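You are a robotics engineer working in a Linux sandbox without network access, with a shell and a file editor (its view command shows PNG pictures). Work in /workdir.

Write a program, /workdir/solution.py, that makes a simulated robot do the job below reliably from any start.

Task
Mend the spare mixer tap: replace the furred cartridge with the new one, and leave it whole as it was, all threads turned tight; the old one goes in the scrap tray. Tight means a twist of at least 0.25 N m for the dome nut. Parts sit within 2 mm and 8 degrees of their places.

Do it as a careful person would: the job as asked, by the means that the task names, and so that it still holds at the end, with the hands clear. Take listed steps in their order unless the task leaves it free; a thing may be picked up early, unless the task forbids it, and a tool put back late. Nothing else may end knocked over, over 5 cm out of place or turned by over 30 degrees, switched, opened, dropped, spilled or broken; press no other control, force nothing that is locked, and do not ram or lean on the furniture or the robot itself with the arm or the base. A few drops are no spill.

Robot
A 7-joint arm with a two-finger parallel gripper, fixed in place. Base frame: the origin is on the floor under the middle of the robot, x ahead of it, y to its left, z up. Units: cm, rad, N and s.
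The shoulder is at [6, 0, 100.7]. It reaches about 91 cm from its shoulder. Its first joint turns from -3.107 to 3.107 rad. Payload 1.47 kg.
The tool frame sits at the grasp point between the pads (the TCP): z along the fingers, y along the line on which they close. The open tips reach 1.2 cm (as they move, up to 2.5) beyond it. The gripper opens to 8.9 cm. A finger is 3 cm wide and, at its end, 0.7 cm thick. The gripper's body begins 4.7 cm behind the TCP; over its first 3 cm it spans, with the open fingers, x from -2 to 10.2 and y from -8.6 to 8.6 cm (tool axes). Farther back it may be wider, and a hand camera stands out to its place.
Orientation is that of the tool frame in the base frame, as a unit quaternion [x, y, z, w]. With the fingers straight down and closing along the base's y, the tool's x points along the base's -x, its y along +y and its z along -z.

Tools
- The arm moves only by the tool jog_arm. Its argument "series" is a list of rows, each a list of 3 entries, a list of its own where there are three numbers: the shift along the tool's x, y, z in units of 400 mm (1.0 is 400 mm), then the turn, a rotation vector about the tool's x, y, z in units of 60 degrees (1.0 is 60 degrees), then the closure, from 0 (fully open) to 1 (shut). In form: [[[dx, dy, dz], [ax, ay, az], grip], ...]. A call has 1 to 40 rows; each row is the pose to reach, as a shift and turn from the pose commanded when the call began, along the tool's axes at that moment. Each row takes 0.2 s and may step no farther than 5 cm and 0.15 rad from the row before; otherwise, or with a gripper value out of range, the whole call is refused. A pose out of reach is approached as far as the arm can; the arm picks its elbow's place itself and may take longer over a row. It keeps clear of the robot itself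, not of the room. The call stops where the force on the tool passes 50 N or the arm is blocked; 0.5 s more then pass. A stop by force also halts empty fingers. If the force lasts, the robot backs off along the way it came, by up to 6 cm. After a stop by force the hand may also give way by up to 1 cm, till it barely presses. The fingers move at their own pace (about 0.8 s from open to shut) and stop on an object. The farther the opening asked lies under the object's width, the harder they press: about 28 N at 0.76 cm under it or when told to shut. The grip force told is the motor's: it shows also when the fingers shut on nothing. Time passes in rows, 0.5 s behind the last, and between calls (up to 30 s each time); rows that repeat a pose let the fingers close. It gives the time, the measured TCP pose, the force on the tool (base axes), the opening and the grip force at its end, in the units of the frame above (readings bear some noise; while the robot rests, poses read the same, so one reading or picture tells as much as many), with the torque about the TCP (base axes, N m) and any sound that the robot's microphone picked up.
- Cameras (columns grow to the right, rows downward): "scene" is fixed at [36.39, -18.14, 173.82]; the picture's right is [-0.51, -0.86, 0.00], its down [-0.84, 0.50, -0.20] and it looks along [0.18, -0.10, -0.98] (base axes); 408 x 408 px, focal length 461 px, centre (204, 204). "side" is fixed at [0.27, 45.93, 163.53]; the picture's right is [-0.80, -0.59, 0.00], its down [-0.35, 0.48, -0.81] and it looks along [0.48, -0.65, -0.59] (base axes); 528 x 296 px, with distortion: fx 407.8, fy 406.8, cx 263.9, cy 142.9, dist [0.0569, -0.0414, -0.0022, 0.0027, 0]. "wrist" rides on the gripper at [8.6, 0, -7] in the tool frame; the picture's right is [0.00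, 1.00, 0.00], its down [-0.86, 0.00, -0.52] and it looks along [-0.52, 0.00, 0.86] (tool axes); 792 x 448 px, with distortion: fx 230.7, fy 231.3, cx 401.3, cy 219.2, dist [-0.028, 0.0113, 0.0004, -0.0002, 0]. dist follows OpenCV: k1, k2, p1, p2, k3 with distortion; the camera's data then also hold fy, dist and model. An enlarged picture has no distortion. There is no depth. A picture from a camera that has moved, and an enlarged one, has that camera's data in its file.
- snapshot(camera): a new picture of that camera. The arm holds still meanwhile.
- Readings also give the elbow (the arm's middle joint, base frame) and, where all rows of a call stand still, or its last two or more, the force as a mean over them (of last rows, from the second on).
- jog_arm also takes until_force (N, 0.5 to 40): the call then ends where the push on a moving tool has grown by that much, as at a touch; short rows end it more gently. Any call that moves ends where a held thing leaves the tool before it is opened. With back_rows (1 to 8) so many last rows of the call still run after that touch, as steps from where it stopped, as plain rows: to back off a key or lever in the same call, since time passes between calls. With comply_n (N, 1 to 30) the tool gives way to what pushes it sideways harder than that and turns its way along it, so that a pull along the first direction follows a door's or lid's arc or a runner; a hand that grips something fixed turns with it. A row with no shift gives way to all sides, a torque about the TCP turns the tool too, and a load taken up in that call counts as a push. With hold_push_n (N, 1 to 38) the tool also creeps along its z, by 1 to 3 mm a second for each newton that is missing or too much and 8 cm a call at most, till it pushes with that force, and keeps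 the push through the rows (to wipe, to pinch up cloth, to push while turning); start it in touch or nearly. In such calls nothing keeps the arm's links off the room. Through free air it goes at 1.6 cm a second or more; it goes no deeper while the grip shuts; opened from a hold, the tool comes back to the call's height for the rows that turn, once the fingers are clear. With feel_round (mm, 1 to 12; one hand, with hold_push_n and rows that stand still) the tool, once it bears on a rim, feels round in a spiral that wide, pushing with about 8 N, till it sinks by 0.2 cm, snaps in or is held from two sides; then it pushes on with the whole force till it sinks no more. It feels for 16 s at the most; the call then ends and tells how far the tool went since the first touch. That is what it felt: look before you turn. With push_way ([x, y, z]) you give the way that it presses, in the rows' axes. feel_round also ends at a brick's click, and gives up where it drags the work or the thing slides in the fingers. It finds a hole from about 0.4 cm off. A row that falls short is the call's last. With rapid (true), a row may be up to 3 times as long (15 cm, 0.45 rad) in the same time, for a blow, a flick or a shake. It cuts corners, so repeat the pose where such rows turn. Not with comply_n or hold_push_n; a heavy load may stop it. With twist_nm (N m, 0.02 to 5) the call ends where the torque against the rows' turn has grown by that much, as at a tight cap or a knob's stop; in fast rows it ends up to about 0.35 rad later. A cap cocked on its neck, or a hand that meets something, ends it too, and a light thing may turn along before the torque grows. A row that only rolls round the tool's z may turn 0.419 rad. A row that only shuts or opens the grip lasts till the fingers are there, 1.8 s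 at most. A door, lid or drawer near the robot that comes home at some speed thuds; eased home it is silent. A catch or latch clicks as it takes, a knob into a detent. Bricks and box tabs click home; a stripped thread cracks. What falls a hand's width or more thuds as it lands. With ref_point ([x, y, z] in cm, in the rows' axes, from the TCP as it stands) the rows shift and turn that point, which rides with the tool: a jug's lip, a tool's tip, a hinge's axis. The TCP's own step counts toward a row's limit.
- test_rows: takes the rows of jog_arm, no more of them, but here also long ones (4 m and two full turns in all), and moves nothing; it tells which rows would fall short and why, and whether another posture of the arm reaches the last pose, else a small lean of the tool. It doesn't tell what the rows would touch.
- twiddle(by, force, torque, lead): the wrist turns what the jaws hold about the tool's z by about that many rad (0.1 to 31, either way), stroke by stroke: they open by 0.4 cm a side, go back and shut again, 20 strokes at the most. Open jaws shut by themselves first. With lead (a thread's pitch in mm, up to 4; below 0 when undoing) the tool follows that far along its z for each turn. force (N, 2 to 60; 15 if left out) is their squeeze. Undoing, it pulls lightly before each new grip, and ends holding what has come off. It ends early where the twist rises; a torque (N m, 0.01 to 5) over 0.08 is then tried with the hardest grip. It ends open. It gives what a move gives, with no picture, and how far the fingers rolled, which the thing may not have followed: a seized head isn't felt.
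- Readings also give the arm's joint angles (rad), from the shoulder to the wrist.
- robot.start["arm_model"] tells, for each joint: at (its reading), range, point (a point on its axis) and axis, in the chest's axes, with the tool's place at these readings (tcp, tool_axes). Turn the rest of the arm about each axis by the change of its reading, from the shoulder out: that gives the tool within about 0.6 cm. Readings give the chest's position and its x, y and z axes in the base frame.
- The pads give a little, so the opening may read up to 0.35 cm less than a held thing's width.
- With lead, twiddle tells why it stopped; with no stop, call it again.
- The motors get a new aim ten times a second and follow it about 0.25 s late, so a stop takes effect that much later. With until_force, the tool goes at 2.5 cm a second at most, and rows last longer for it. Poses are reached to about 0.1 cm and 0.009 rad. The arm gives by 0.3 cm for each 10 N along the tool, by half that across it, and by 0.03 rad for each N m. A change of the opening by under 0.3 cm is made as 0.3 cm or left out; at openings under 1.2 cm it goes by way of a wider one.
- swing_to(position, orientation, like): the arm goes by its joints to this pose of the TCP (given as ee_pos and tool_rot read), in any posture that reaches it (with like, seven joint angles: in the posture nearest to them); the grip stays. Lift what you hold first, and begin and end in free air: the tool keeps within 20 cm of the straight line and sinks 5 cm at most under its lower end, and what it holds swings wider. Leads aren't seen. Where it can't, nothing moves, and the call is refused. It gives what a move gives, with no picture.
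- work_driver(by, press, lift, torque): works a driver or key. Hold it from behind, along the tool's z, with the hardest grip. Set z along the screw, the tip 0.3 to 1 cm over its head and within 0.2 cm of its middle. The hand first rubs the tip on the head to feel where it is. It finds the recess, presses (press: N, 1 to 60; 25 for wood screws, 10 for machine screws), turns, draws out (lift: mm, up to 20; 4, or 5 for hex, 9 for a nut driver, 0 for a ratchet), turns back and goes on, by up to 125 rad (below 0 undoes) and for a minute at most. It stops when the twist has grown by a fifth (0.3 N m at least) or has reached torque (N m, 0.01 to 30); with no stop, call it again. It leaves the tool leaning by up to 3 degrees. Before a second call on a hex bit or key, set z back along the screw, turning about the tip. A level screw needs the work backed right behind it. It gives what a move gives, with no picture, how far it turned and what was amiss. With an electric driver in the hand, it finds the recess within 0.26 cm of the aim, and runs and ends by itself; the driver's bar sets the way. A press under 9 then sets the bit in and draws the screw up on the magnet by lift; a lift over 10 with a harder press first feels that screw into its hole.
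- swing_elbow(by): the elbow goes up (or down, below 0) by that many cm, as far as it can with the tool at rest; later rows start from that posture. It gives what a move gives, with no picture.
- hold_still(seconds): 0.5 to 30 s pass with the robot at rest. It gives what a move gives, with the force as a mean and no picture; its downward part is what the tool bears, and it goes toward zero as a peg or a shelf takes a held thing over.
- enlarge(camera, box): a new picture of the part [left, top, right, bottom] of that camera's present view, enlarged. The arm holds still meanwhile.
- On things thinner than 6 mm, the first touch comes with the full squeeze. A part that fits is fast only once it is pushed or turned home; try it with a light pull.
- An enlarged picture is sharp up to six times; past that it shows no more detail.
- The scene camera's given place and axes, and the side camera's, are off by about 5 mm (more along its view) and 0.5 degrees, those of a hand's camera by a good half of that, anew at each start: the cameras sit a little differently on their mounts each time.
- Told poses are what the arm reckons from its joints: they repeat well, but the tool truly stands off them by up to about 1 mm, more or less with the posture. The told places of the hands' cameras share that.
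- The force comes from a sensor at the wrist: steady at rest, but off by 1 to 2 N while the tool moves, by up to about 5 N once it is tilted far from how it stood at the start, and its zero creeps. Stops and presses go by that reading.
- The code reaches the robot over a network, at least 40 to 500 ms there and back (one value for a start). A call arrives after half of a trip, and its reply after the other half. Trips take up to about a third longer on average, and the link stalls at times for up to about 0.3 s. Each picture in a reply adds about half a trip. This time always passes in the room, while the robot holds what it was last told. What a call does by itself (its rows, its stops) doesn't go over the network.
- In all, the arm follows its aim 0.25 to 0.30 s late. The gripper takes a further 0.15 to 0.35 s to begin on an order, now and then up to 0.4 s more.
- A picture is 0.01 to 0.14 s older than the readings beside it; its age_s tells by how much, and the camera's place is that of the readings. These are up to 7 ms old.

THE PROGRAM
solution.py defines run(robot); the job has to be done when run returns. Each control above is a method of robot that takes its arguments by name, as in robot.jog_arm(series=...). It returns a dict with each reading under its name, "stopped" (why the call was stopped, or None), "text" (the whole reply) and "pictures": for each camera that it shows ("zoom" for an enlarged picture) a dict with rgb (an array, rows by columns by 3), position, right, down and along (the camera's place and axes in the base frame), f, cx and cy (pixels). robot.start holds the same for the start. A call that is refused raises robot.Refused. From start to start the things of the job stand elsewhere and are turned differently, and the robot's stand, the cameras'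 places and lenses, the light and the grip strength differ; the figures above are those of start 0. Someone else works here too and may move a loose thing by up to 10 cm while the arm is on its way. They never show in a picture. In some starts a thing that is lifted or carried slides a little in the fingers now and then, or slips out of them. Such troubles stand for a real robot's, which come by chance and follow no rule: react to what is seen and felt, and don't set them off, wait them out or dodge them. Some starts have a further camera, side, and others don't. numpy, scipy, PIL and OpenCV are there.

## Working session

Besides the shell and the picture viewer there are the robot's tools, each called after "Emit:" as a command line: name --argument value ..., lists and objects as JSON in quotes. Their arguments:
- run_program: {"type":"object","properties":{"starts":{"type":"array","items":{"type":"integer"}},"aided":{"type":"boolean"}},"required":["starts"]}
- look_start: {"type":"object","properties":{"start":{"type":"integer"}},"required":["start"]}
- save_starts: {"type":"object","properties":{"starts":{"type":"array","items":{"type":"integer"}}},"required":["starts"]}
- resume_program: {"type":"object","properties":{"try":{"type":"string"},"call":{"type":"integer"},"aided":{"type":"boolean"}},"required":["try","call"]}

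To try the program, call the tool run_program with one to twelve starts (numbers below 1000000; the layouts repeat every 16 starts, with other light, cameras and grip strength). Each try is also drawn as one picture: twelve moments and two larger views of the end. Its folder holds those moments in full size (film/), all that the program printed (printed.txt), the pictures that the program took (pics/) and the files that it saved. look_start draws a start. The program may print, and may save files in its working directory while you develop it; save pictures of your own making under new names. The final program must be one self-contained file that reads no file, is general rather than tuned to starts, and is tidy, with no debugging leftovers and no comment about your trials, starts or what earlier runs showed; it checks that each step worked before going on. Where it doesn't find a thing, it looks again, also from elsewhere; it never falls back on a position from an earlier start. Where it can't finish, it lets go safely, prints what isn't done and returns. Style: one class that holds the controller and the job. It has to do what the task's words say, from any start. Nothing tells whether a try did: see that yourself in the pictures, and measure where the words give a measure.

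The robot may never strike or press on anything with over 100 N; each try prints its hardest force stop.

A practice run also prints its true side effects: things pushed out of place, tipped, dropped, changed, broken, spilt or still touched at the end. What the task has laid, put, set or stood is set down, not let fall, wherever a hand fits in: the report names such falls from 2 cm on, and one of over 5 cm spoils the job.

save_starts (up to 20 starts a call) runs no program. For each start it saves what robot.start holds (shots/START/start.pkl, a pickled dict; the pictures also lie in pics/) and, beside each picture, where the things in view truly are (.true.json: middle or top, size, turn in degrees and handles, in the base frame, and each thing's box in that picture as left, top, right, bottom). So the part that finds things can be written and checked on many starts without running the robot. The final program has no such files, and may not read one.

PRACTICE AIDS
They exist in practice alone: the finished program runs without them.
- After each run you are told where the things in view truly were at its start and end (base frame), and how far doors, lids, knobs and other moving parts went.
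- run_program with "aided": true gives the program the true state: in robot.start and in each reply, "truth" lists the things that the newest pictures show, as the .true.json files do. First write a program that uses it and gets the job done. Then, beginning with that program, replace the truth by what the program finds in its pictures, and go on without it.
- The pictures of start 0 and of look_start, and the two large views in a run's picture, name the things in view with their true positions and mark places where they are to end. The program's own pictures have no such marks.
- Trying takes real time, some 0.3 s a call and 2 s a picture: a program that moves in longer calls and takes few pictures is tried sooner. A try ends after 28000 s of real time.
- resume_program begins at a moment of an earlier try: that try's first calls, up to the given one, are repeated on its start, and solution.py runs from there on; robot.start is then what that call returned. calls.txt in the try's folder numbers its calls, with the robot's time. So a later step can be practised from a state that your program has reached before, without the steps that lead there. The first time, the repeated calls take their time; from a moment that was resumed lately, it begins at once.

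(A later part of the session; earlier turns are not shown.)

```bash
cd /workdir && cat src/z_dev.py; cat mont.py; ls runs runs/*
```

```text
# ---------------- development wrapper ----------------
import pickle, sys, time, traceback
class Spy:
    def __init__(s, robot):
        s.r = robot; s.start = robot.start; s.Refused = robot.Refused; s.log = []; s.truth = {}; s.n = 0
        s.keep('start', {}, robot.start)
    def keep(s, name, kw, o):
        for t in o.get('truth') or []: s.truth[t['name']] = t
        pics = {}
        for c, p in o['pictures'].items():
            pics[c] = dict(p, rgb=cv2.imencode('.jpg', p['rgb'], [cv2.IMWRITE_JPEG_QUALITY, 97, cv2.IMWRITE_JPEG_SAMPLING_FACTOR, cv2.IMWRITE_JPEG_SAMPLING_FACTOR_444])[1]); s.rgb = p['rgb']
        s.log.append((name, kw, dict(o, pictures=pics)))
    def __getattr__(s, name):
        def call(**kw):
            o = getattr(s.r, name)(**kw); s.n += 1; s.keep(name, kw, o)
            if name not in ('snapshot', 'enlarge', 'test_rows'):
                f = sys._getframe(1); who = []
                while f and f.f_code.co_name != 'run':
                    if f.f_code.co_name not in ('send', 'go', '<genexpr>', '<lambda>'): who.append(f.f_code.co_name)
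                    f = f.f_back
                R = Rotation.from_quat(o['tool_rot']).as_matrix()
                ex = {k: v for k, v in o.items() if k not in ('text', 'pictures', 'stopped', 'time_s', 'ee_pos', 'tool_rot', 'ft_force', 'ft_torque', 'grip_width', 'finger_force', 'joint angles', 'elbow', 'chest position', 'chest axes', 'truth', 'mean force', "joints allow a turn about the tool's z of") and not k.startswith('stopped')}
                print(f". {s.n} {'<'.join(who[:3])} t{o['time_s']} p{o['ee_pos']} h{np.degrees(np.arctan2(-R[0,1],R[1,1])):.1f} tl{np.degrees(np.arccos(min(1,-R[2,2]))):.0f} F{o.get('mean force',o['ft_force'])} Tz{o['ft_torque'][2]} w{o['grip_width']} f{o['finger_force']} q7 {o['joint angles'][6]:.2f}", (o['stopped'] or '')[:70], ex or '')
            return o
        return call
def show(x):
    if isinstance(x, np.ndarray) and x.shape == (4, 4):
        return f"<{np.round(x[:3,3],2).tolist()} yaw {np.degrees(yaw_of(x)):.1f} tilt {np.degrees(tilt_of(x)):.1f}>"
    if isinstance(x, (np.ndarray, float, np.floating)): return str(np.round(x, 2).tolist())
    if isinstance(x, (list, tuple)): return '[' + ' '.join(show(y) for y in x) + ']'
    return str(x)
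class Dev(TapRepair):
    def note(self, *what):
        if what[0] == 'bare':
            cv2.imwrite('bare.png', cv2.resize(self.bare.T[::-1].astype(np.uint8) * 255, None, fx=4, fy=4, interpolation=cv2.INTER_NEAREST)); return
        line = ' '.join(show(x) for x in what if not isinstance(x, dict))
        name = 'new cartridge' if what[0] == 'study' else next((x for x in what if isinstance(x, str) and x in PARTS), None)
        view = next((x for x in what if isinstance(x, dict)), None)
        place = next((x for x in what if isinstance(x, np.ndarray) and x.shape == (4, 4)), None)
        if view is not None and place is not None and name:
            im = np.clip((view['soft'] / 16) ** 2 - 6, 0, 255).astype(np.uint8)[..., ::-1].copy()
            for q in seen_edges(view, PARTS[name]['edges'], place, 0.1)[1]: cv2.circle(im, tuple(int(round(a)) for a in q), 1, (0, 0, 255), -1)
            cv2.imwrite(f"v{self.robot.n:03d}_{what[0]}.jpg", im)
            t = self.robot.truth.get({'nut': 'dome nut', 'lever': 'tap lever', 'old cartridge': 'furred cartridge'}.get(name, name))
            if t:
                c = apply(place, {'nut': (0, 0, 1.75), 'lever': (3.7, 0, 1.8)}.get(name, (0, -0.15, 3.4)))
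                line += f" ERR {np.round(c - t['centre'], 2).tolist()} yaw {(np.degrees(yaw_of(place)) - t['yaw'] + 180) % 360 - 180:.1f} truetilt {t['tilt']}"
        print('*', self.robot.n, line)
def run(robot):
    spy = Spy(robot); t0 = time.process_time()
    try:
        Dev(spy).run()
    except Exception:
        print(traceback.format_exc())
    print('cpu', round(time.process_time() - t0))
    pickle.dump(spy.log, open('log.pkl', 'wb'))
import sys,cv2,numpy as np
# usage: mont.py out cols scale flip files...
out,cols,sc,flip=sys.argv[1],int(sys.argv[2]),float(sys.argv[3]),int(sys.argv[4])
ims=[]
for f in sys.argv[5:]:
    i=cv2.imread(f)
    if flip&1: i=i[::-1,::-1].copy()
    if flip&2: w=i.shape[1]; i=i[:,w//2-224:w//2+224].copy()
    i=cv2.resize(i,None,fx=sc,fy=sc,interpolation=cv2.INTER_AREA if sc<1 else cv2.INTER_CUBIC)
    cv2.putText(i,'/'.join(f.split('/')[-2:])[:-4],(3,12),0,0.4,(0,255,255),1); ims.append(i)
H=max(i.shape[0] for i in ims);W=max(i.shape[1] for i in ims)
rows=-(-len(ims)//cols); m=np.zeros((rows*H,cols*W,3),np.uint8)
for k,i in enumerate(ims): m[k//cols*H:k//cols*H+i.shape[0],k%cols*W:k%cols*W+i.shape[1]]=i
cv2.imwrite(out,m)
runs:
002_start0
003_start0
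004_start0
005_start0
006_start0

runs/002_start0:
c0.pkl
c0.png
c0z.pkl
c0z.png
c1.pkl
c1.png
c1z.pkl
c1z.png
c2.pkl
c2.png
c2z.pkl
c2z.png
calls.txt
card.pkl
card.png
cardz.pkl
cardz.png
cardz00.pkl
cardz00.png
cardz01.pkl
cardz01.png
cardz02.pkl
cardz02.png
cardz10.pkl
cardz10.png
cardz11.pkl
cardz11.png
cardz12.pkl
cardz12.png
film.png
printed.txt
solution.py
tap1.pkl
tap1.png
tap1z.pkl
tap1z.png
tap2.pkl
tap2.png
tap2z.pkl
tap2z.png

runs/003_start0:
calls.txt
film.png
l0.pkl
l0.png
l0z.pkl
l0z.png
l1.pkl
l1.png
l1z.pkl
l1z.png
l2.pkl
l2.png
l2z.pkl
l2z.png
lg.pkl
lg.png
lh.pkl
lh.png
lp.pkl
lp.png
n.pkl
n.png
n2.pkl
n2.png
nz.pkl
nz.png
printed.txt
solution.py

runs/004_start0:
calls.txt
film.png
printed.txt
solution.py

runs/005_start0:
calls.txt
film.png
n3.pkl
n3.png
n4.pkl
n4.png
np.pkl
np.png
npz.pkl
npz.png
o0.pkl
o0.png
o0z.pkl
o0z.png
o1.pkl
o1.png
o1z.pkl
o1z.png
og.pkl
og.png
ogz.pkl
ogz.png
oh.pkl
oh.png
ohz.pkl
ohz.png
printed.txt
s0.pkl
s0.png
s0z.pkl
s0z.png
s1.pkl
s1.png
s1z.pkl
s1z.png
s2.pkl
s2.png
s2z.pkl
s2z.png
solution.py

runs/006_start0:
c0.pkl
c0.png
c0z.pkl
c0z.png
c1.pkl
c1.png
c1z.pkl
c1z.png
c2.pkl
c2.png
c2z.pkl
c2z.png
c3.pkl
c3.png
c3z.pkl
c3z.png
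calls.txt
ch.pkl
ch.png
chz.pkl
chz.png
ci.pkl
ci.png
ciz.pkl
ciz.png
cj.pkl
cj.png
cjz.pkl
cjz.png
ck.pkl
ck.png
ckz.pkl
ckz.png
film
film.png
nh.pkl
nh.png
nhz.pkl
nhz.png
pics
printed.txt
solution.py
```

Emit:
run_program --starts '[0]' --aided true

```text
start 0: the program ran to its end; ended at 415 s after 256 calls; force stops 0; side effects: none; picture: runs/007_start0/film.png
truly, at the start (base frame, cm): new cartridge middle [52.5, -14.9, 77.4], turned 164.0 degrees; dome nut middle [68.5, -23.5, 86.1], turned -90.0 degrees; tap lever middle [68.5, -27.2, 89.9], turned -90.0 degrees; mixer scrap top [58.5, -45.5, 74.4], turned -90.0 degrees; scrap tray middle [58.5, -45.5, 75.2], turned -90.0 degrees
truly, at the end (base frame, cm): new cartridge middle [68.3, -23.5, 86.4], turned -90.0 degrees; dome nut middle [68.5, -23.5, 86.1], turned 49.0 degrees; tap lever middle [68.5, -27.2, 89.9], turned -90.0 degrees; furred cartridge middle [58.3, -45.4, 77.8], turned -130.0 degrees; mixer scrap top [58.5, -45.5, 74.4], turned -90.0 degrees; leaflet middle [87.3, -29.3, 87.3], turned -94.0 degrees; scrap tray middle [58.5, -45.5, 75.2], turned -90.0 degrees
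[0.0, 0.3, 0.7] Tz-0.01 w0.0 f22.5 q7 1.12  
. 236 settle<touch_lever<fit_lever t389.6 p[68.51, -23.42, 94.88] h89.6 tl0 F[0.0, 0.0, 0.6] Tz-0.01 w0.0 f22.5 q7 1.12  
. 237 settle<touch_lever<fit_lever t390.6 p[68.5, -23.39, 94.9] h89.6 tl0 F[-0.1, 0.0, 0.5] Tz0.0 w0.0 f22.5 q7 1.12  
. 238 touch_lever<fit_lever t394.1 p[68.56, -23.4, 93.33] h89.6 tl0 F[-0.1, 0.3, 1.0] Tz0.0 w0.0 f22.8 q7 1.12 stopped in row 15: the force on the tool changed by as much as was ask 
* 238 touch 0.08
. 239 fit_lever t395.1 p[68.56, -23.4, 93.33] h89.6 tl0 F[0.0, 0.2, 2.5] Tz0.0 w0.0 f22.1 q7 1.12  
. 240 fit_lever t396.1 p[68.57, -23.4, 93.32] h89.6 tl0 F[-0.2, 0.2, 4.0] Tz0.0 w0.0 f22.0 q7 1.12  
. 241 fit_lever t397.0 p[68.58, -23.41, 93.32] h89.6 tl0 F[-1.2, 0.7, 6.3] Tz0.0 w0.0 f21.7 q7 1.12  
. 242 fit_lever t398.0 p[68.58, -23.41, 93.32] h89.6 tl0 F[-2.0, 0.9, 7.7] Tz0.01 w0.0 f22.1 q7 1.11  
. 243 fit_lever t398.9 p[68.58, -23.42, 93.31] h89.6 tl0 F[-2.6, 1.1, 8.9] Tz0.01 w0.0 f21.7 q7 1.11  
. 244 fit_lever t399.9 p[68.58, -23.42, 93.31] h89.6 tl0 F[-3.0, 1.3, 10.2] Tz0.01 w0.0 f22.0 q7 1.11  
. 245 fit_lever t400.9 p[68.58, -23.43, 93.31] h89.7 tl0 F[-3.4, 1.5, 11.4] Tz0.01 w0.0 f22.1 q7 1.11  
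. 246 fit_lever t401.9 p[68.59, -23.42, 93.31] h89.7 tl0 F[-4.9, 1.5, 15.1] Tz-0.01 w0.0 f22.4 q7 1.12  
. 247 fit_lever t402.9 p[68.59, -23.42, 93.3] h89.7 tl0 F[-4.8, 2.2, 15.5] Tz0.02 w0.0 f22.1 q7 1.12  
. 248 fit_lever t403.9 p[68.59, -23.42, 93.3] h89.8 tl0 F[-5.4, 2.3, 16.7] Tz0.03 w0.0 f22.2 q7 1.11  
. 249 fit_lever t404.8 p[68.59, -23.42, 93.3] h89.8 tl0 F[-6.0, 2.6, 18.0] Tz0.03 w0.0 f21.6 q7 1.11  
. 250 fit_lever t405.8 p[68.59, -23.42, 93.29] h89.8 tl0 F[-6.6, 2.9, 19.0] Tz0.03 w0.0 f21.9 q7 1.11  
. 251 fit_lever t406.8 p[68.57, -23.42, 93.21] h89.8 tl0 F[-7.2, 3.0, 19.3] Tz0.03 w0.0 f22.3 q7 1.11  {'heard': 'snap'}
. 252 fit_lever t407.7 p[68.57, -23.42, 93.2] h89.8 tl0 F[-8.0, 3.2, 21.4] Tz0.04 w0.0 f22.2 q7 1.11  
. 253 settle<touch_lever<fit_lever t409.1 p[68.52, -23.45, 94.83] h89.7 tl0 F[0.2, 0.2, 0.3] Tz-0.01 w0.0 f21.7 q7 1.12  
. 254 touch_lever<fit_lever t412.9 p[68.51, -23.45, 93.25] h89.7 tl0 F[0.0, 0.2, 1.4] Tz0.0 w0.0 f21.9 q7 1.12 stopped in row 16: the force on the tool changed by as much as was ask 
* 254 touch -0.0 snap
. 255 travel<fit_lever t413.8 p[68.46, -23.41, 95.47] h89.7 tl0 F[0.4, 0.4, 1.4] Tz0.0 w0.0 f22.2 q7 1.12  
. 256 travel<fit_lever t414.8 p[68.46, -23.39, 95.47] h89.7 tl0 F[0.13, 0.38, 0.76] Tz-0.01 w0.0 f22.0 q7 1.12  
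cpu 22
```

View /workdir/runs/007_start0/film.png

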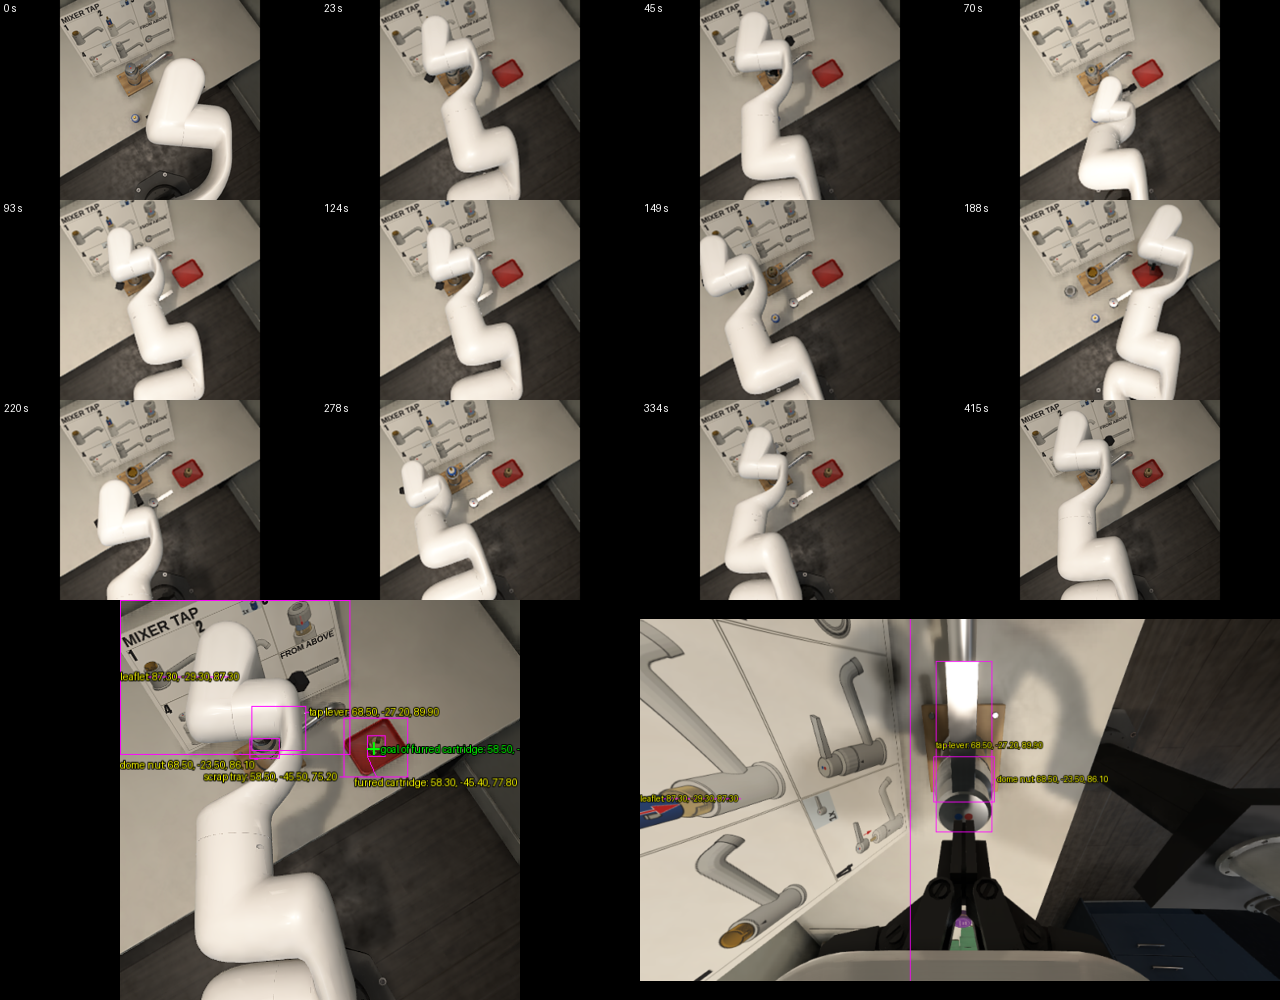

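```bash
cd /workdir && cut -c1-210 runs/007_start0/printed.txt | head -190
```

```text
. 1 find_tap<survey t1.1 p[44.35, -27.23, 110.14] h-0.0 tl0 F[0.01, -0.01, 0.05] Tz0.0 w8.88 f0.1 q7 2.52  
. 2 find_tap<survey t3.0 p[60.25, -20.56, 110.13] h24.2 tl0 F[0.1, -0.2, 0.0] Tz-0.01 w8.88 f0.1 q7 2.38  
. 4 find_tap<survey t4.0 p[60.23, -20.58, 110.12] h24.2 tl0 F[0.1, -0.3, -0.1] Tz-0.01 w8.88 f0.1 q7 2.38  {'out of reach, approached as far as the arm can': 'row 1'}
. 5 survey t5.5 p[67.81, -22.97, 104.38] h24.7 tl0 F[0.2, -0.1, 0.0] Tz0.01 w8.88 f0.0 q7 2.37  {'out of reach, approached as far as the arm can': 'row 5 (row 5: the arm is stretched; short by 1.0 cm and 0.0 ra
. 8 survey t7.8 p[67.77, -22.94, 104.33] h114.7 tl0 F[0.02, -0.08, 0.13] Tz0.0 w8.88 f0.2 q7 0.83  
. 11 survey t10.2 p[67.78, -22.97, 104.35] h-155.3 tl0 F[0.18, -0.08, -0.15] Tz0.0 w8.88 f0.0 q7 -0.72  
. 14 survey t12.5 p[67.82, -22.91, 104.29] h-65.3 tl0 F[0.11, 0.18, 0.14] Tz0.0 w8.88 f0.2 q7 -2.28  
. 17 grip<survey t15.2 p[67.82, -22.92, 104.29] h-65.3 tl0 F[-0.04, 0.2, 0.24] Tz0.0 w0.0 f23.1 q7 -2.28  
. 18 settle<touch_lever<survey t17.1 p[67.71, -23.15, 95.63] h-65.3 tl0 F[0.1, 0.2, 0.2] Tz0.0 w0.0 f22.7 q7 -2.24  
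. 19 settle<touch_lever<survey t18.1 p[68.54, -23.32, 94.9] h-65.8 tl0 F[-0.3, 0.2, 0.2] Tz0.0 w0.0 f22.5 q7 -2.23  
. 20 settle<touch_lever<survey t19.0 p[68.48, -23.39, 95.08] h-65.5 tl0 F[-0.4, -0.1, 0.1] Tz0.0 w0.0 f22.8 q7 -2.24  
. 21 touch_lever<survey t23.4 p[68.49, -23.44, 93.25] h-65.5 tl0 F[-0.4, 0.2, 0.9] Tz0.0 w0.0 f23.1 q7 -2.23 stopped in row 19: the force on the tool changed by as much as was ask 
. 22 survey t24.3 p[68.55, -23.4, 95.26] h-65.5 tl0 F[-0.2, -0.1, 0.5] Tz0.0 w0.0 f22.5 q7 -2.24  
. 23 grip<survey t26.2 p[68.53, -23.42, 95.26] h-65.5 tl0 F[-0.32, -0.02, 0.12] Tz0.01 w8.88 f0.0 q7 -2.24  
. 24 survey t27.4 p[68.53, -23.37, 94.29] h-65.5 tl0 F[0.1, -0.11, 0.27] Tz0.01 w8.88 f0.1 q7 -2.24  
. 26 survey t29.5 p[68.52, -23.34, 94.28] h-155.4 tl0 F[0.08, 0.02, 0.28] Tz-0.01 w8.88 f0.0 q7 -0.75  
. 28 survey t31.7 p[68.53, -23.34, 94.31] h114.7 tl0 F[-0.01, 0.13, 0.16] Tz0.01 w8.88 f0.1 q7 0.74  
. 30 survey t33.8 p[68.54, -23.32, 94.33] h24.4 tl0 F[-0.17, -0.1, 0.29] Tz0.0 w8.88 f0.0 q7 2.23  
* 31 tap [0.56] <[68.52, -23.42, 74.02] yaw -90.7 tilt 0.0> <[0.16, -0.16, 0.07] yaw 0.7 tilt 0.6>
* 31 card 0.54 <[77.46, -28.53, 74.02] yaw -96.4 tilt 0.0>
* 31 card [0.62] <[77.63, -28.71, 74.02] yaw -94.8 tilt 0.0>
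* 31 notice [new cartridge] None <[52.97, -15.73, 74.02] yaw -0.0 tilt 0.0>
* 31 notice [new cartridge] None <[53.34, -15.34, 74.02] yaw -0.0 tilt 0.0>
* 31 notice [tray new cartridge] <[58.43, -44.94, 74.02] yaw 89.5 tilt 0.0> <[53.59, -14.86, 74.02] yaw -0.0 tilt 0.0>
* 31 notice [tray new cartridge] <[58.29, -44.81, 74.02] yaw 89.7 tilt 0.0> <[53.41, -14.8, 74.02] yaw -0.0 tilt 0.0>
* 31 choose lever [2.3 2.0]
. 32 travel<take<remove_lever t39.8 p[68.52, -23.27, 95.45] h24.5 tl0 F[-0.2, -0.1, 0.1] Tz0.0 w8.88 f0.0 q7 2.23  
. 33 travel<take<remove_lever t41.4 p[68.55, -23.37, 95.49] h89.4 tl0 F[0.1, 0.1, 0.4] Tz0.0 w8.88 f0.0 q7 1.16  
. 34 grip<take<remove_lever t42.9 p[68.55, -23.37, 95.49] h89.4 tl0 F[0.04, 0.18, 0.39] Tz0.0 w6.2 f0.0 q7 1.16  
. 35 settle<take<remove_lever t43.9 p[68.55, -23.39, 94.95] h89.4 tl0 F[0.1, -0.2, 0.3] Tz0.0 w6.2 f0.1 q7 1.16  
. 36 settle<take<remove_lever t44.9 p[68.55, -23.4, 94.96] h89.4 tl0 F[0.1, -0.1, 0.2] Tz0.0 w6.2 f0.1 q7 1.16  
. 37 settle<take<remove_lever t45.8 p[68.55, -23.4, 94.95] h89.4 tl0 F[0.0, -0.1, 0.2] Tz0.0 w6.2 f0.1 q7 1.16  
. 38 take<remove_lever t48.5 p[68.48, -23.43, 90.82] h89.4 tl0 F[0.3, -0.1, 0.1] Tz0.0 w6.2 f0.1 q7 1.15  
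. 39 settle<take<remove_lever t49.5 p[68.47, -23.44, 90.82] h89.4 tl0 F[0.13, -0.19, 0.22] Tz0.0 w6.2 f0.2 q7 1.15  
. 40 settle<take<remove_lever t50.5 p[68.48, -23.46, 90.7] h89.4 tl0 F[0.0, 0.0, 0.0] Tz0.01 w6.2 f0.1 q7 1.15  
. 41 settle<take<remove_lever t51.4 p[68.52, -23.33, 90.82] h89.4 tl0 F[0.1, 0.1, 0.0] Tz0.0 w6.2 f0.0 q7 1.15  
. 42 grip<close_on<take t53.3 p[68.49, -23.33, 90.82] h89.4 tl0 F[-2.41, 1.01, 0.66] Tz0.0 w4.35 f26.7 q7 1.15  
. 43 remove_lever t58.1 p[68.57, -23.4, 93.87] h89.4 tl0 F[0.1, -0.1, -1.3] Tz0.0 w4.35 f27.8 q7 1.15  {'heard': 'pop'}
* 44 hold lever [0.59 0.59] <[68.61, -23.47, 91.2] yaw -90.8 tilt 0.1> <[-0.03, 0.01, 0.03] yaw -0.1 tilt 0.1> ERR [-0.04, 0.03, -0.0] yaw -0.8 truetilt 0
. 45 travel<park<remove_lever t59.9 p[68.56, -23.39, 93.82] h89.4 tl0 F[0.01, -0.03, -1.26] Tz0.0 w4.35 f28.2 q7 1.15  
* 46 notice [new cartridge] <[58.29, -44.81, 74.02] yaw 89.7 tilt 0.0> <[53.12, -15.43, 74.02] yaw -0.0 tilt 0.0>
* 46 park <[2.0, -14.0, 0.0] yaw 0.0 tilt 0.0>
. 47 travel<set_down<park t62.2 p[54.49, -25.17, 93.79] h89.4 tl0 F[0.2, 0.2, -0.5] Tz0.01 w4.35 f27.8 q7 1.04  
. 48 set_down<park<remove_lever t64.2 p[54.52, -25.13, 79.14] h89.4 tl0 F[0.1, 0.0, -0.7] Tz0.0 w4.35 f27.5 q7 0.98  
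* 49 hold lever [0.54 0.54] <[54.58, -25.22, 76.46] yaw -90.9 tilt 0.2> <[0.02, 0.03, -0.01] yaw -0.1 tilt 0.2> ERR [0.03, 0.08, 0.05] yaw -0.9 truetilt 0
. 50 set_down<park<remove_lever t68.2 p[54.53, -25.14, 76.73] h89.4 tl0 F[-0.4, 0.0, 0.3] Tz0.0 w4.35 f27.4 q7 0.97 stopped in row 13: the force on the tool changed by as much as was ask 
* 50 set_down True 0.03
. 51 grip<release<set_down t69.5 p[54.53, -25.14, 76.74] h89.4 tl0 F[-0.17, -0.08, 0.22] Tz0.0 w6.2 f0.0 q7 0.97  
. 52 set_down<park<remove_lever t70.9 p[54.5, -25.18, 81.7] h89.4 tl0 F[-0.1, 0.1, 0.1] Tz-0.01 w6.2 f0.1 q7 0.99  
. 53 travel<take<remove_nut t72.7 p[54.45, -25.26, 95.49] h89.4 tl0 F[0.2, -0.2, 0.3] Tz0.01 w6.2 f0.0 q7 1.04  
. 54 travel<take<remove_nut t75.6 p[68.49, -23.46, 95.47] h8.1 tl0 F[0.0, -0.1, 0.3] Tz0.0 w6.2 f0.1 q7 2.51  
. 55 grip<take<remove_nut t77.0 p[68.49, -23.46, 95.47] h8.1 tl0 F[0.11, -0.13, 0.28] Tz0.0 w7.47 f0.0 q7 2.50  
. 56 settle<take<remove_nut t78.4 p[68.5, -23.5, 91.29] h8.1 tl0 F[-0.2, -0.2, 0.3] Tz-0.01 w7.47 f0.1 q7 2.49  
. 57 settle<take<remove_nut t79.3 p[68.53, -23.39, 91.31] h8.1 tl0 F[-0.1, 0.0, 0.2] Tz0.0 w7.47 f0.0 q7 2.49  
. 58 settle<take<remove_nut t80.3 p[68.47, -23.46, 91.26] h8.1 tl0 F[0.1, -0.1, 0.1] Tz0.0 w7.47 f0.1 q7 2.49  
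. 59 take<remove_nut t82.9 p[68.55, -23.41, 87.16] h8.1 tl0 F[0.1, -0.4, 0.5] Tz0.0 w7.47 f0.1 q7 2.48  
. 60 settle<take<remove_nut t83.8 p[68.48, -23.47, 87.14] h8.1 tl0 F[0.05, -0.02, 0.39] Tz0.0 w7.47 f0.0 q7 2.48  
. 61 settle<take<remove_nut t84.8 p[68.59, -23.41, 87.1] h8.1 tl0 F[-0.1, 0.0, 0.3] Tz0.0 w7.47 f0.1 q7 2.48  
. 62 settle<take<remove_nut t85.7 p[68.57, -23.38, 87.09] h8.1 tl0 F[0.0, 0.1, 0.4] Tz-0.01 w7.47 f0.0 q7 2.48  
. 63 grip<close_on<take t87.8 p[68.57, -23.46, 87.1] h8.1 tl0 F[2.06, -1.27, 0.47] Tz-0.09 w5.72 f27.3 q7 2.48  
. 64 remove_nut t92.8 p[68.52, -23.49, 87.21] h-49.2 tl0 F[1.1, -2.1, 0.2] Tz-0.05 w5.72 f27.7 q7 -2.47  
. 65 remove_nut t94.0 p[68.52, -23.49, 87.21] h-48.9 tl0 F[-1.0, -1.6, -0.5] Tz0.02 w5.72 f27.2 q7 -2.47 stopped in row 3: the force on the tool changed by as much as was aske 
. 66 grip<release<remove_nut t95.3 p[68.46, -23.47, 87.21] h-49.5 tl0 F[0.1, -0.43, 0.28] Tz-0.01 w7.05 f0.0 q7 -2.47  
. 67 settle<remove_nut t99.5 p[68.46, -23.39, 87.21] h7.6 tl0 F[0.1, -0.3, 0.3] Tz0.0 w7.05 f0.0 q7 2.47  
. 68 settle<remove_nut t100.5 p[68.58, -23.45, 87.24] h8.0 tl0 F[-0.2, -0.2, 0.1] Tz0.0 w7.05 f0.0 q7 2.46  
. 69 settle<remove_nut t101.4 p[68.45, -23.4, 87.26] h8.0 tl0 F[-0.1, -0.1, 0.6] Tz-0.01 w7.05 f0.0 q7 2.47  
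. 70 grip<close_on<remove_nut t103.5 p[68.48, -23.47, 87.27] h8.1 tl1 F[-0.66, -1.3, 0.7] Tz-0.04 w5.65 f28.1 q7 2.46  
. 71 remove_nut t108.6 p[68.49, -23.45, 87.39] h-48.9 tl0 F[-1.6, -2.0, 0.7] Tz-0.02 w5.65 f27.2 q7 -2.49  
. 72 remove_nut t110.0 p[68.49, -23.45, 87.39] h-48.8 tl0 F[-0.7, -1.2, 0.5] Tz-0.01 w5.65 f26.9 q7 -2.49 stopped in row 5: the force on the tool changed by as much as was aske 
. 73 grip<release<remove_nut t111.4 p[68.56, -23.37, 87.38] h-48.8 tl0 F[-0.25, -0.52, 0.33] Tz0.0 w7.08 f0.1 q7 -2.49  
. 74 settle<remove_nut t115.6 p[68.6, -23.37, 87.31] h8.0 tl0 F[-0.1, -0.3, 0.1] Tz0.0 w7.08 f0.0 q7 2.45  
. 75 settle<remove_nut t116.5 p[68.52, -23.46, 87.4] h8.0 tl0 F[0.1, -0.3, 0.3] Tz0.0 w7.08 f0.1 q7 2.45  
. 76 settle<remove_nut t117.5 p[68.53, -23.45, 87.32] h8.1 tl0 F[-0.1, -0.3, 0.2] Tz0.0 w7.08 f0.1 q7 2.45  
. 77 grip<close_on<remove_nut t119.4 p[68.53, -23.46, 87.32] h8.1 tl1 F[2.17, -1.35, 0.15] Tz-0.01 w5.72 f27.7 q7 2.45  
. 78 remove_nut t124.4 p[68.52, -23.47, 87.43] h-49.0 tl0 F[0.5, -3.3, -0.2] Tz-0.02 w5.72 f27.6 q7 -2.49  
. 79 remove_nut t125.7 p[68.51, -23.47, 87.43] h-48.7 tl0 F[1.7, -2.8, -0.8] Tz-0.03 w5.72 f27.6 q7 -2.50 stopped in row 4: the force on the tool changed by as much as was aske 
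. 80 grip<release<remove_nut t127.1 p[68.5, -23.36, 87.46] h-49.2 tl0 F[0.17, -1.2, -0.11] Tz0.0 w7.05 f0.1 q7 -2.49  
. 81 settle<remove_nut t131.2 p[68.47, -23.33, 87.5] h7.5 tl0 F[0.0, -0.2, 0.4] Tz0.0 w7.05 f0.0 q7 2.46  
. 82 settle<remove_nut t132.2 p[68.5, -23.44, 87.41] h8.0 tl0 F[-0.3, 0.1, 0.3] Tz0.0 w7.05 f0.0 q7 2.45  
. 83 settle<remove_nut t133.2 p[68.5, -23.44, 87.4] h8.0 tl0 F[-0.2, 0.0, 0.2] Tz0.0 w7.05 f0.1 q7 2.45  
. 84 grip<close_on<remove_nut t135.3 p[68.52, -23.47, 87.45] h8.3 tl0 F[-1.24, -1.07, 0.5] Tz0.01 w5.6 f27.8 q7 2.45  
. 85 remove_nut t140.2 p[68.55, -23.45, 87.7] h-48.9 tl0 F[-2.0, -2.5, -1.2] Tz0.0 w5.6 f27.8 q7 -2.50  
. 86 remove_nut t142.2 p[68.61, -23.39, 88.84] h-49.0 tl0 F[-0.2, 0.0, -1.3] Tz-0.01 w5.6 f28.2 q7 -2.50  
. 87 remove_nut t143.2 p[68.6, -23.41, 93.29] h-49.0 tl0 F[0.1, -0.4, -1.6] Tz0.01 w5.6 f27.4 q7 -2.52  
* 88 hold nut [0.53 0.53] <[68.59, -23.32, 90.65] yaw -148.0 tilt 0.6> <[0.01, -0.07, 0.06] yaw 0.0 tilt 0.4> ERR [0.0, 0.06, -0.0] yaw 171.0 truetilt 0
. 89 travel<park<remove_nut t145.4 p[68.6, -23.43, 93.93] h-49.0 tl0 F[-0.1, -0.3, -1.0] Tz-0.01 w5.6 f27.3 q7 -2.52  
. 90 travel<park<remove_nut t146.4 p[68.59, -23.44, 93.91] h-49.0 tl0 F[-0.09, -0.29, -0.98] Tz0.0 w5.6 f27.5 q7 -2.52  
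* 91 notice [] <[58.29, -44.81, 74.02] yaw 89.7 tilt 0.0> <[53.12, -15.43, 74.02] yaw -0.0 tilt 0.0>
* 91 park <[-12.0, 0.0, 0.0] yaw -108.6 tilt 0.0>
. 92 travel<set_down<park t148.8 p[68.62, -11.43, 93.9] h-100.3 tl0 F[-0.3, -0.2, -0.9] Tz-0.01 w5.6 f28.0 q7 -1.48  
. 93 set_down<park<remove_nut t150.7 p[68.56, -11.39, 79.27] h-100.1 tl0 F[-0.3, -0.2, -0.9] Tz0.0 w5.6 f27.6 q7 -1.45  
* 94 hold nut [0.51 0.51] <[68.61, -11.29, 76.62] yaw 161.0 tilt 0.2> <[0.02, -0.05, -0.0] yaw 0.1 tilt 0.2> ERR [0.01, 0.11, 0.07] yaw 172.0 truetilt 0
. 95 set_down<park<remove_nut t155.4 p[68.62, -11.42, 76.68] h-100.3 tl0 F[0.1, -0.2, 0.5] Tz-0.01 w5.6 f28.2 q7 -1.44 stopped in row 13: the force on the tool changed by as much as was ask 
* 95 set_down True 0.01
. 96 grip<release<set_down t157.0 p[68.62, -11.42, 76.68] h-100.3 tl0 F[-0.06, -0.08, 0.48] Tz0.01 w7.47 f0.1 q7 -1.44  
. 97 set_down<park<remove_nut t158.3 p[68.58, -11.45, 81.71] h-100.3 tl0 F[-0.1, -0.3, 0.5] Tz0.0 w7.47 f0.0 q7 -1.45  
. 98 travel<look_for<scrap_cartridge t160.2 p[68.57, -11.44, 95.57] h-100.1 tl0 F[0.0, -0.1, 0.5] Tz0.0 w7.47 f0.0 q7 -1.48  
. 99 travel<look_for<scrap_cartridge t163.9 p[58.28, -44.92, 95.47] h-130.5 tl0 F[-0.4, 0.0, 0.6] Tz-0.01 w7.47 f0.0 q7 -1.55  
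* 100 notice [tray] <[58.58, -45.47, 74.02] yaw 89.4 tilt 0.0> <[53.12, -15.43, 74.02] yaw -0.0 tilt 0.0>
. 101 travel<take<scrap_cartridge t168.5 p[68.53, -23.47, 95.51] h89.4 tl0 F[-0.2, 0.0, 0.4] Tz-0.01 w7.47 f0.0 q7 1.14  
. 102 grip<take<scrap_cartridge t169.8 p[68.53, -23.48, 95.51] h89.4 tl0 F[-0.17, 0.03, 0.41] Tz-0.01 w5.28 f0.1 q7 1.14  
. 103 settle<take<scrap_cartridge t171.0 p[68.48, -23.41, 93.52] h89.4 tl0 F[-0.2, -0.2, 0.2] Tz0.0 w5.28 f0.1 q7 1.14  
. 104 settle<take<scrap_cartridge t171.9 p[68.55, -23.49, 93.49] h89.4 tl0 F[-0.2, 0.0, 0.5] Tz0.01 w5.28 f0.0 q7 1.14  
. 105 settle<take<scrap_cartridge t172.9 p[68.54, -23.43, 93.57] h89.4 tl0 F[-0.4, -0.1, 0.5] Tz0.0 w5.28 f0.1 q7 1.14  
. 106 take<scrap_cartridge t175.9 p[68.49, -23.37, 88.48] h89.4 tl0 F[0.2, -0.1, 0.4] Tz0.01 w5.28 f0.0 q7 1.13  
. 107 settle<take<scrap_cartridge t176.8 p[68.49, -23.39, 88.53] h89.4 tl0 F[0.08, -0.05, 0.46] Tz0.0 w5.28 f0.2 q7 1.13  
. 108 settle<take<scrap_cartridge t177.8 p[68.49, -23.39, 88.52] h89.4 tl0 F[0.1, -0.1, 0.5] Tz0.01 w5.28 f0.0 q7 1.13  
. 109 settle<take<scrap_cartridge t178.8 p[68.59, -23.43, 88.43] h89.4 tl0 F[0.0, 0.2, 0.4] Tz0.0 w5.28 f0.1 q7 1.13  
. 110 grip<close_on<take t180.3 p[68.54, -23.44, 88.45] h89.4 tl0 F[-0.41, 0.18, 0.51] Tz0.0 w3.48 f28.0 q7 1.13  
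. 111 scrap_cartridge t183.3 p[68.57, -23.42, 92.04] h89.4 tl0 F[-0.3, -0.2, -0.4] Tz-0.01 w3.48 f27.5 q7 1.14  
* 112 hold old cartridge [0.5 0.52] <[68.59, -23.41, 86.6] yaw -90.2 tilt 0.2> <[0.0, 0.03, -0.01] yaw 0.4 tilt 0.2> ERR [0.04, 0.1, 0.0] yaw -0.2 truetilt 0
. 113 travel<look_for<scrap_cartridge t185.1 p[68.54, -23.46, 93.89] h89.4 tl0 F[0.1, -0.1, -0.3] Tz-0.01 w3.48 f27.5 q7 1.14  
. 114 travel<look_for<scrap_cartridge t187.8 p[58.51, -45.51, 94.03] h49.2 tl0 F[-0.1, -0.4, 0.0] Tz0.0 w3.48 f27.9 q7 1.48  
* 115 notice [tray new cartridge] <[58.54, -45.4, 74.02] yaw 89.5 tilt 0.0> <[52.76, -15.64, 74.02] yaw -0.0 tilt 0.0>
. 116 travel<set_down<scrap_cartridge t188.9 p[58.42, -45.42, 94.0] h49.2 tl0 F[0.0, -0.2, -0.4] Tz-0.01 w3.48 f28.0 q7 1.47  
. 117 set_down<scrap_cartridge t190.7 p[58.41, -45.44, 82.48] h49.2 tl0 F[0.0, -0.1, -0.1] Tz0.01 w3.48 f28.1 q7 1.43  
* 118 hold old cartridge [0.49 0.49] <[58.45, -45.4, 77.04] yaw -130.5 tilt 0.2> <[-0.03, -0.02, -0.0] yaw -0.1 tilt 0.1> ERR [0.04, 0.11, 0.04] yaw -0.5 truetilt 0
. 119 set_down<scrap_cartridge t194.9 p[58.48, -45.5, 79.85] h49.2 tl0 F[-0.1, -0.2, 1.0] Tz0.01 w3.48 f28.0 q7 1.42 stopped in row 14: the force on the tool changed by as much as was ask 
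* 119 set_down True -0.01
. 120 grip<release<set_down t196.3 p[58.48, -45.5, 79.85] h49.2 tl0 F[-0.2, -0.12, 0.67] Tz0.01 w5.28 f0.0 q7 1.42  
. 121 set_down<scrap_cartridge t197.7 p[58.42, -45.49, 84.92] h49.2 tl1 F[-0.1, 0.0, 0.3] Tz0.0 w5.28 f0.1 q7 1.44  
* 122 measure old cartridge 0.53 <[58.47, -45.45, 74.37] yaw -130.5 tilt 0.0> ERR [0.06, 0.05, -0.03] yaw -0.5 truetilt 0
. 123 travel<look_for<study_cartridge t199.6 p[58.4, -45.45, 95.46] h49.2 tl0 F[-0.5, -0.4, -0.1] Tz-0.01 w5.28 f0.0 q7 1.49  
. 124 travel<look_for<study_cartridge t202.9 p[52.66, -15.61, 95.45] h71.6 tl0 F[-0.2, 0.0, 0.6] Tz0.0 w5.28 f0.1 q7 1.54  
* 125 notice [new cartridge] <[58.54, -45.4, 74.02] yaw 89.5 tilt 0.0> <[52.2, -15.93, 74.02] yaw -0.0 tilt 0.0>
. 126 grip<study_cartridge<fit_cartridge t204.1 p[52.66, -15.66, 95.47] h71.6 tl0 F[-0.15, -0.01, 0.53] Tz0.0 w5.55 f0.0 q7 1.54  
. 127 travel<study_cartridge<fit_cartridge t206.3 p[52.1, -15.92, 95.48] h26.0 tl0 F[0.1, -0.1, 0.4] Tz0.0 w5.55 f0.0 q7 2.33  
. 128 study_cartridge<fit_cartridge t208.2 p[52.07, -15.9, 85.01] h26.1 tl0 F[-0.05, 0.09, 0.23] Tz0.0 w5.55 f0.1 q7 2.27  
* 129 study 0.6 [0.09 0.07 0.0 0.0] <[52.46, -14.96, 73.99] yaw -15.9 tilt 0.0> ERR [-0.08, -0.21, -0.01] yaw -179.9 truetilt 0
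. 130 study_cartridge<fit_cartridge t212.3 p[52.38, -14.96, 84.99] h117.2 tl0 F[-0.09, 0.07, 0.63] Tz-0.01 w5.55 f0.0 q7 0.74  
* 131 study 0.57 [0.1 0.06 0.0 -0.09] <[52.46, -14.95, 74.02] yaw -15.2 tilt 0.0> ERR [-0.08, -0.2, 0.02] yaw -179.2 truetilt 0
. 132 study_cartridge<fit_cartridge t214.9 p[52.34, -14.95, 84.97] h-152.8 tl0 F[-0.31, -0.01, 0.46] Tz0.01 w5.55 f0.0 q7 -0.80  
* 133 study 0.59 [0.38 0.09 0.06 -0.0] <[52.46, -14.94, 74.02] yaw 164.4 tilt 0.0> ERR [-0.0, 0.1, 0.02] yaw 0.4 truetilt 0
* 133 choose new cartridge [2.29 5.79]
. 134 travel<take<fit_cartridge t217.7 p[52.34, -14.96, 95.51] h-152.8 tl0 F[-0.3, 0.2, 0.2] Tz0.0 w5.55 f0.0 q7 -0.79  
. 135 travel<take<fit_cartridge t219.2 p[52.37, -14.94, 95.51] h-90.6 tl0 F[-0.3, 0.2, 0.3] Tz0.0 w5.55 f0.0 q7 -1.87  
. 136 grip<take<fit_cartridge t220.2 p[52.37, -14.94, 95.51] h-90.8 tl0 F[-0.19, 0.22, 0.32] Tz0.0 w5.28 f0.0 q7 -1.87  
. 137 take<fit_cartridge t222.1 p[52.33, -14.92, 84.48] h-90.8 tl0 F[0.41, 0.15, 0.05] Tz0.01 w5.28 f0.0 q7 -1.87  
* 138 measure new cartridge 0.63 <[52.46, -14.94, 74.01] yaw 163.9 tilt 0.0> ERR [-0.0, 0.1, 0.01] yaw -0.1 truetilt 0
. 139 settle<take<fit_cartridge t223.4 p[52.33, -14.92, 84.5] h-90.8 tl0 F[0.2, 0.1, 0.5] Tz0.0 w5.28 f0.1 q7 -1.87  
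. 140 settle<take<fit_cartridge t224.4 p[52.43, -14.98, 84.5] h-91.3 tl0 F[-0.1, 0.0, 0.5] Tz0.01 w5.28 f0.0 q7 -1.86  
. 141 settle<take<fit_cartridge t225.4 p[52.48, -14.88, 84.49] h-91.3 tl0 F[-0.3, 0.1, 0.3] Tz0.0 w5.28 f0.0 q7 -1.86  
. 142 take<fit_cartridge t228.3 p[52.5, -15.0, 79.52] h-90.8 tl0 F[-0.1, -0.1, 0.5] Tz0.0 w5.28 f0.1 q7 -1.87  
. 143 settle<take<fit_cartridge t229.3 p[52.49, -14.99, 79.52] h-90.8 tl0 F[-0.2, -0.01, 0.52] Tz0.01 w5.28 f0.1 q7 -1.87  
. 144 settle<take<fit_cartridge t230.3 p[52.43, -14.95, 79.54] h-91.1 tl0 F[-0.2, -0.1, 0.7] Tz0.0 w5.28 f0.1 q7 -1.86  
. 145 settle<take<fit_cartridge t231.2 p[52.41, -14.92, 79.43] h-91.1 tl0 F[0.0, 0.1, 0.4] Tz0.01 w5.28 f0.1 q7 -1.87  
. 146 grip<close_on<take t233.0 p[52.41, -14.92, 79.43] h-91.1 tl0 F[-0.04, 0.07, 0.5] Tz0.0 w3.45 f28.0 q7 -1.87  
. 147 travel<offer<fit_cartridge t234.8 p[52.41, -14.92, 93.92] h-91.1 tl0 F[-0.1, 0.3, -0.4] Tz0.0 w3.45 f28.0 q7 -1.87  
. 148 travel<offer<fit_cartridge t241.9 p[68.6, -23.51, 93.8] h14.4 tl0 F[-0.4, 0.2, -0.2] Tz0.01 w3.45 f27.9 q7 2.37  
. 149 settle<offer<fit_cartridge t242.9 p[68.6, -23.47, 92.62] h14.5 tl0 F[-0.1, 0.1, 0.0] Tz0.01 w3.45 f28.0 q7 2.36  
. 150 settle<offer<fit_cartridge t243.8 p[68.5, -23.41, 92.7] h14.0 tl0 F[-0.2, 0.2, -0.2] Tz0.0 w3.45 f27.8 q7 2.37  
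. 151 settle<offer<fit_cartridge t244.8 p[68.51, -23.58, 92.54] h14.4 tl0 F[-0.2, -0.4, -0.2] Tz0.0 w3.45 f28.1 q7 2.36  
* 152 hold new cartridge [0.55 0.55] <[68.57, -23.5, 87.11] yaw -91.2 tilt 0.8> <[-0.02, 0.05, -0.01] yaw -0.6 tilt 0.8> ERR [0.06, 0.11, 0.01] yaw -1.2 truetilt 0
. 153 settle<offer<fit_cartridge t246.7 p[68.36, -23.44, 92.24] h14.8 tl1 F[-0.4, -0.1, 0.1] Tz0.0 w3.45 f28.0 q7 2.34  
. 154 settle<offer<fit_cartridge t247.6 p[68.43, -23.48, 92.14] h14.8 tl1 F[-0.2, -0.1, 0.1] Tz0.0 w3.45 f28.2 q7 2.34  
. 155 settle<offer<fit_cartridge t248.6 p[68.4, -23.58, 92.12] h14.8 tl1 F[-0.1, 0.1, -0.2] Tz0.0 w3.45 f28.5 q7 2.34  
. 156 slide_home<fit_cartridge t252.3 p[68.38, -23.48, 88.44] h14.8 tl1 F[2.1, -1.1, 0.5] Tz0.01 w3.45 f28.4 q7 2.33  
* 156 slide -0.01 [2.2, -1.2, 0.7]
. 157 grip<release<fit_cartridge t253.7 p[68.37, -23.47, 88.41] h14.8 tl1 F[0.08, -0.05, 0.56] Tz0.01 w4.95 f0.1 q7 2.33  
. 158 fit_cartridge t254.9 p[68.37, -23.5, 92.41] h14.8 tl1 F[0.0, -0.1, 0.4] Tz0.01 w4.95 f0.0 q7 2.34  
* 159 measure new cartridge 0.49 <[68.49, -23.42, 83.03] yaw -90.7 tilt 0.1> ERR [0.04, 0.09, 0.03] yaw -0.7 truetilt 0
* 159 choose nut [1.62 2.48]
. 160 travel<take<fit_nut t256.4 p[68.31, -23.52, 95.48] h14.8 tl1 F[-0.1, 0.0, 0.2] Tz0.0 w4.95 f0.0 q7 2.36  
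. 161 travel<take<fit_nut t263.1 p[68.62, -11.3, 95.64] h-109.1 tl0 F[-0.1, 0.2, 0.6] Tz0.0 w4.95 f0.0 q7 -1.36  
. 162 grip<take<fit_nut t264.7 p[68.63, -11.3, 95.61] h-109.1 tl0 F[-0.25, 0.11, 0.53] Tz0.0 w7.45 f0.1 q7 -1.36  
. 163 take<fit_nut t266.9 p[68.55, -11.3, 81.01] h-109.1 tl0 F[-0.09, 0.01, -0.05] Tz0.0 w7.45 f0.1 q7 -1.34  
* 164 measure nut 0.57 <[68.66, -11.35, 74.02] yaw 160.9 tilt 0.1> ERR [0.06, 0.05, -0.03] yaw 171.9 truetilt 0
. 165 settle<take<fit_nut t268.3 p[68.56, -11.3, 80.95] h-109.1 tl0 F[-0.1, 0.1, 0.4] Tz0.0 w7.45 f0.0 q7 -1.34  
. 166 settle<take<fit_nut t269.3 p[68.68, -11.38, 80.97] h-109.1 tl0 F[-0.5, 0.1, 0.3] Tz0.0 w7.45 f0.1 q7 -1.34  
. 167 settle<take<fit_nut t270.2 p[68.7, -11.38, 80.87] h-109.1 tl0 F[-0.4, 0.3, 0.4] Tz0.0 w7.45 f0.0 q7 -1.34  
. 168 take<fit_nut t272.8 p[68.64, -11.3, 76.81] h-108.8 tl0 F[-0.2, 0.2, 0.3] Tz0.0 w7.45 f0.1 q7 -1.34  
. 169 settle<take<fit_nut t273.8 p[68.64, -11.32, 76.77] h-108.8 tl0 F[-0.03, 0.14, 0.25] Tz0.01 w7.45 f0.1 q7 -1.34  
. 170 settle<take<fit_nut t274.7 p[68.64, -11.32, 76.78] h-108.8 tl0 F[0.0, 0.0, 0.3] Tz0.0 w7.45 f0.1 q7 -1.34  
. 171 settle<take<fit_nut t275.7 p[68.67, -11.38, 76.61] h-109.2 tl0 F[-0.3, 0.3, 0.7] Tz0.0 w7.45 f0.0 q7 -1.33  
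. 172 grip<close_on<take t277.8 p[68.67, -11.37, 76.63] h-109.2 tl0 F[-0.3, 0.22, 0.85] Tz0.02 w5.72 f27.8 q7 -1.33  
. 173 travel<offer<fit_nut t279.7 p[68.63, -11.35, 93.86] h-109.2 tl0 F[-0.3, 0.5, -1.1] Tz-0.01 w5.72 f27.3 q7 -1.36  
. 174 travel<offer<fit_nut t282.1 p[68.49, -23.34, 93.89] h-49.5 tl0 F[-0.4, -0.2, -0.7] Tz0.0 w5.72 f27.8 q7 -2.53  
. 175 settle<offer<fit_nut t283.1 p[68.44, -23.42, 93.87] h-49.5 tl0 F[-0.4, -0.3, -0.6] Tz0.0 w5.72 f27.9 q7 -2.53  
. 176 settle<offer<fit_nut t284.0 p[68.58, -23.39, 93.73] h-49.0 tl1 F[-0.2, 0.2, -0.9] Tz0.01 w5.72 f27.4 q7 -2.54  
. 177 settle<offer<fit_nut t285.0 p[68.54, -23.44, 93.77] h-49.0 tl0 F[-0.3, -0.3, -0.5] Tz-0.01 w5.72 f28.0 q7 -2.54  
* 178 hold nut [0.52 0.52] <[68.59, -23.39, 91.19] yaw -139.0 tilt 0.2> <[-0.08, -0.0, 0.03] yaw -0.1 tilt 0.3> ERR [-0.01, 0.1, 0.04] yaw 171.0 truetilt 0
. 179 settle<offer<fit_nut t287.3 p[68.42, -23.45, 93.21] h-49.0 tl0 F[-0.1, 0.2, -0.6] Tz0.0 w5.72 f27.6 q7 -2.54  
. 180 settle<offer<fit_nut t288.3 p[68.52, -23.49, 93.23] h-49.0 tl1 F[-0.1, 0.2, -1.0] Tz0.0 w5.72 f27.4 q7 -2.54  
. 181 settle<offer<fit_nut t289.2 p[68.46, -23.46, 93.2] h-49.5 tl0 F[-0.2, -0.1, -0.9] Tz0.0 w5.72 f27.8 q7 -2.53  
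. 182 slide_home<fit_nut t294.6 p[68.47, -23.43, 87.48] h-49.0 tl1 F[-2.6, 1.1, 2.1] Tz0.0 w5.72 f27.3 q7 -2.52  
* 182 slide 0.05 [-2.4, 1.2, 3.0]
. 183 fit_nut t300.6 p[68.46, -23.48, 87.35] h8.0 tl1 F[-0.4, -0.7, 3.3] Tz0.04 w5.72 f27.1 q7 2.42  
. 184 grip<release<fit_nut t301.9 p[68.47, -23.42, 87.19] h8.4 tl1 F[-0.28, -0.12, 1.73] Tz0.0 w7.05 f0.1 q7 2.41  
. 185 settle<fit_nut t306.1 p[68.55, -23.37, 87.51] h-48.8 tl0 F[-0.2, -0.2, 0.4] Tz0.0 w7.05 f0.0 q7 -2.53  
. 186 settle<fit_nut t307.1 p[68.47, -23.45, 87.52] h-49.4 tl0 F[-0.2, -0.1, 0.3] Tz0.0 w7.05 f0.1 q7 -2.52  
```

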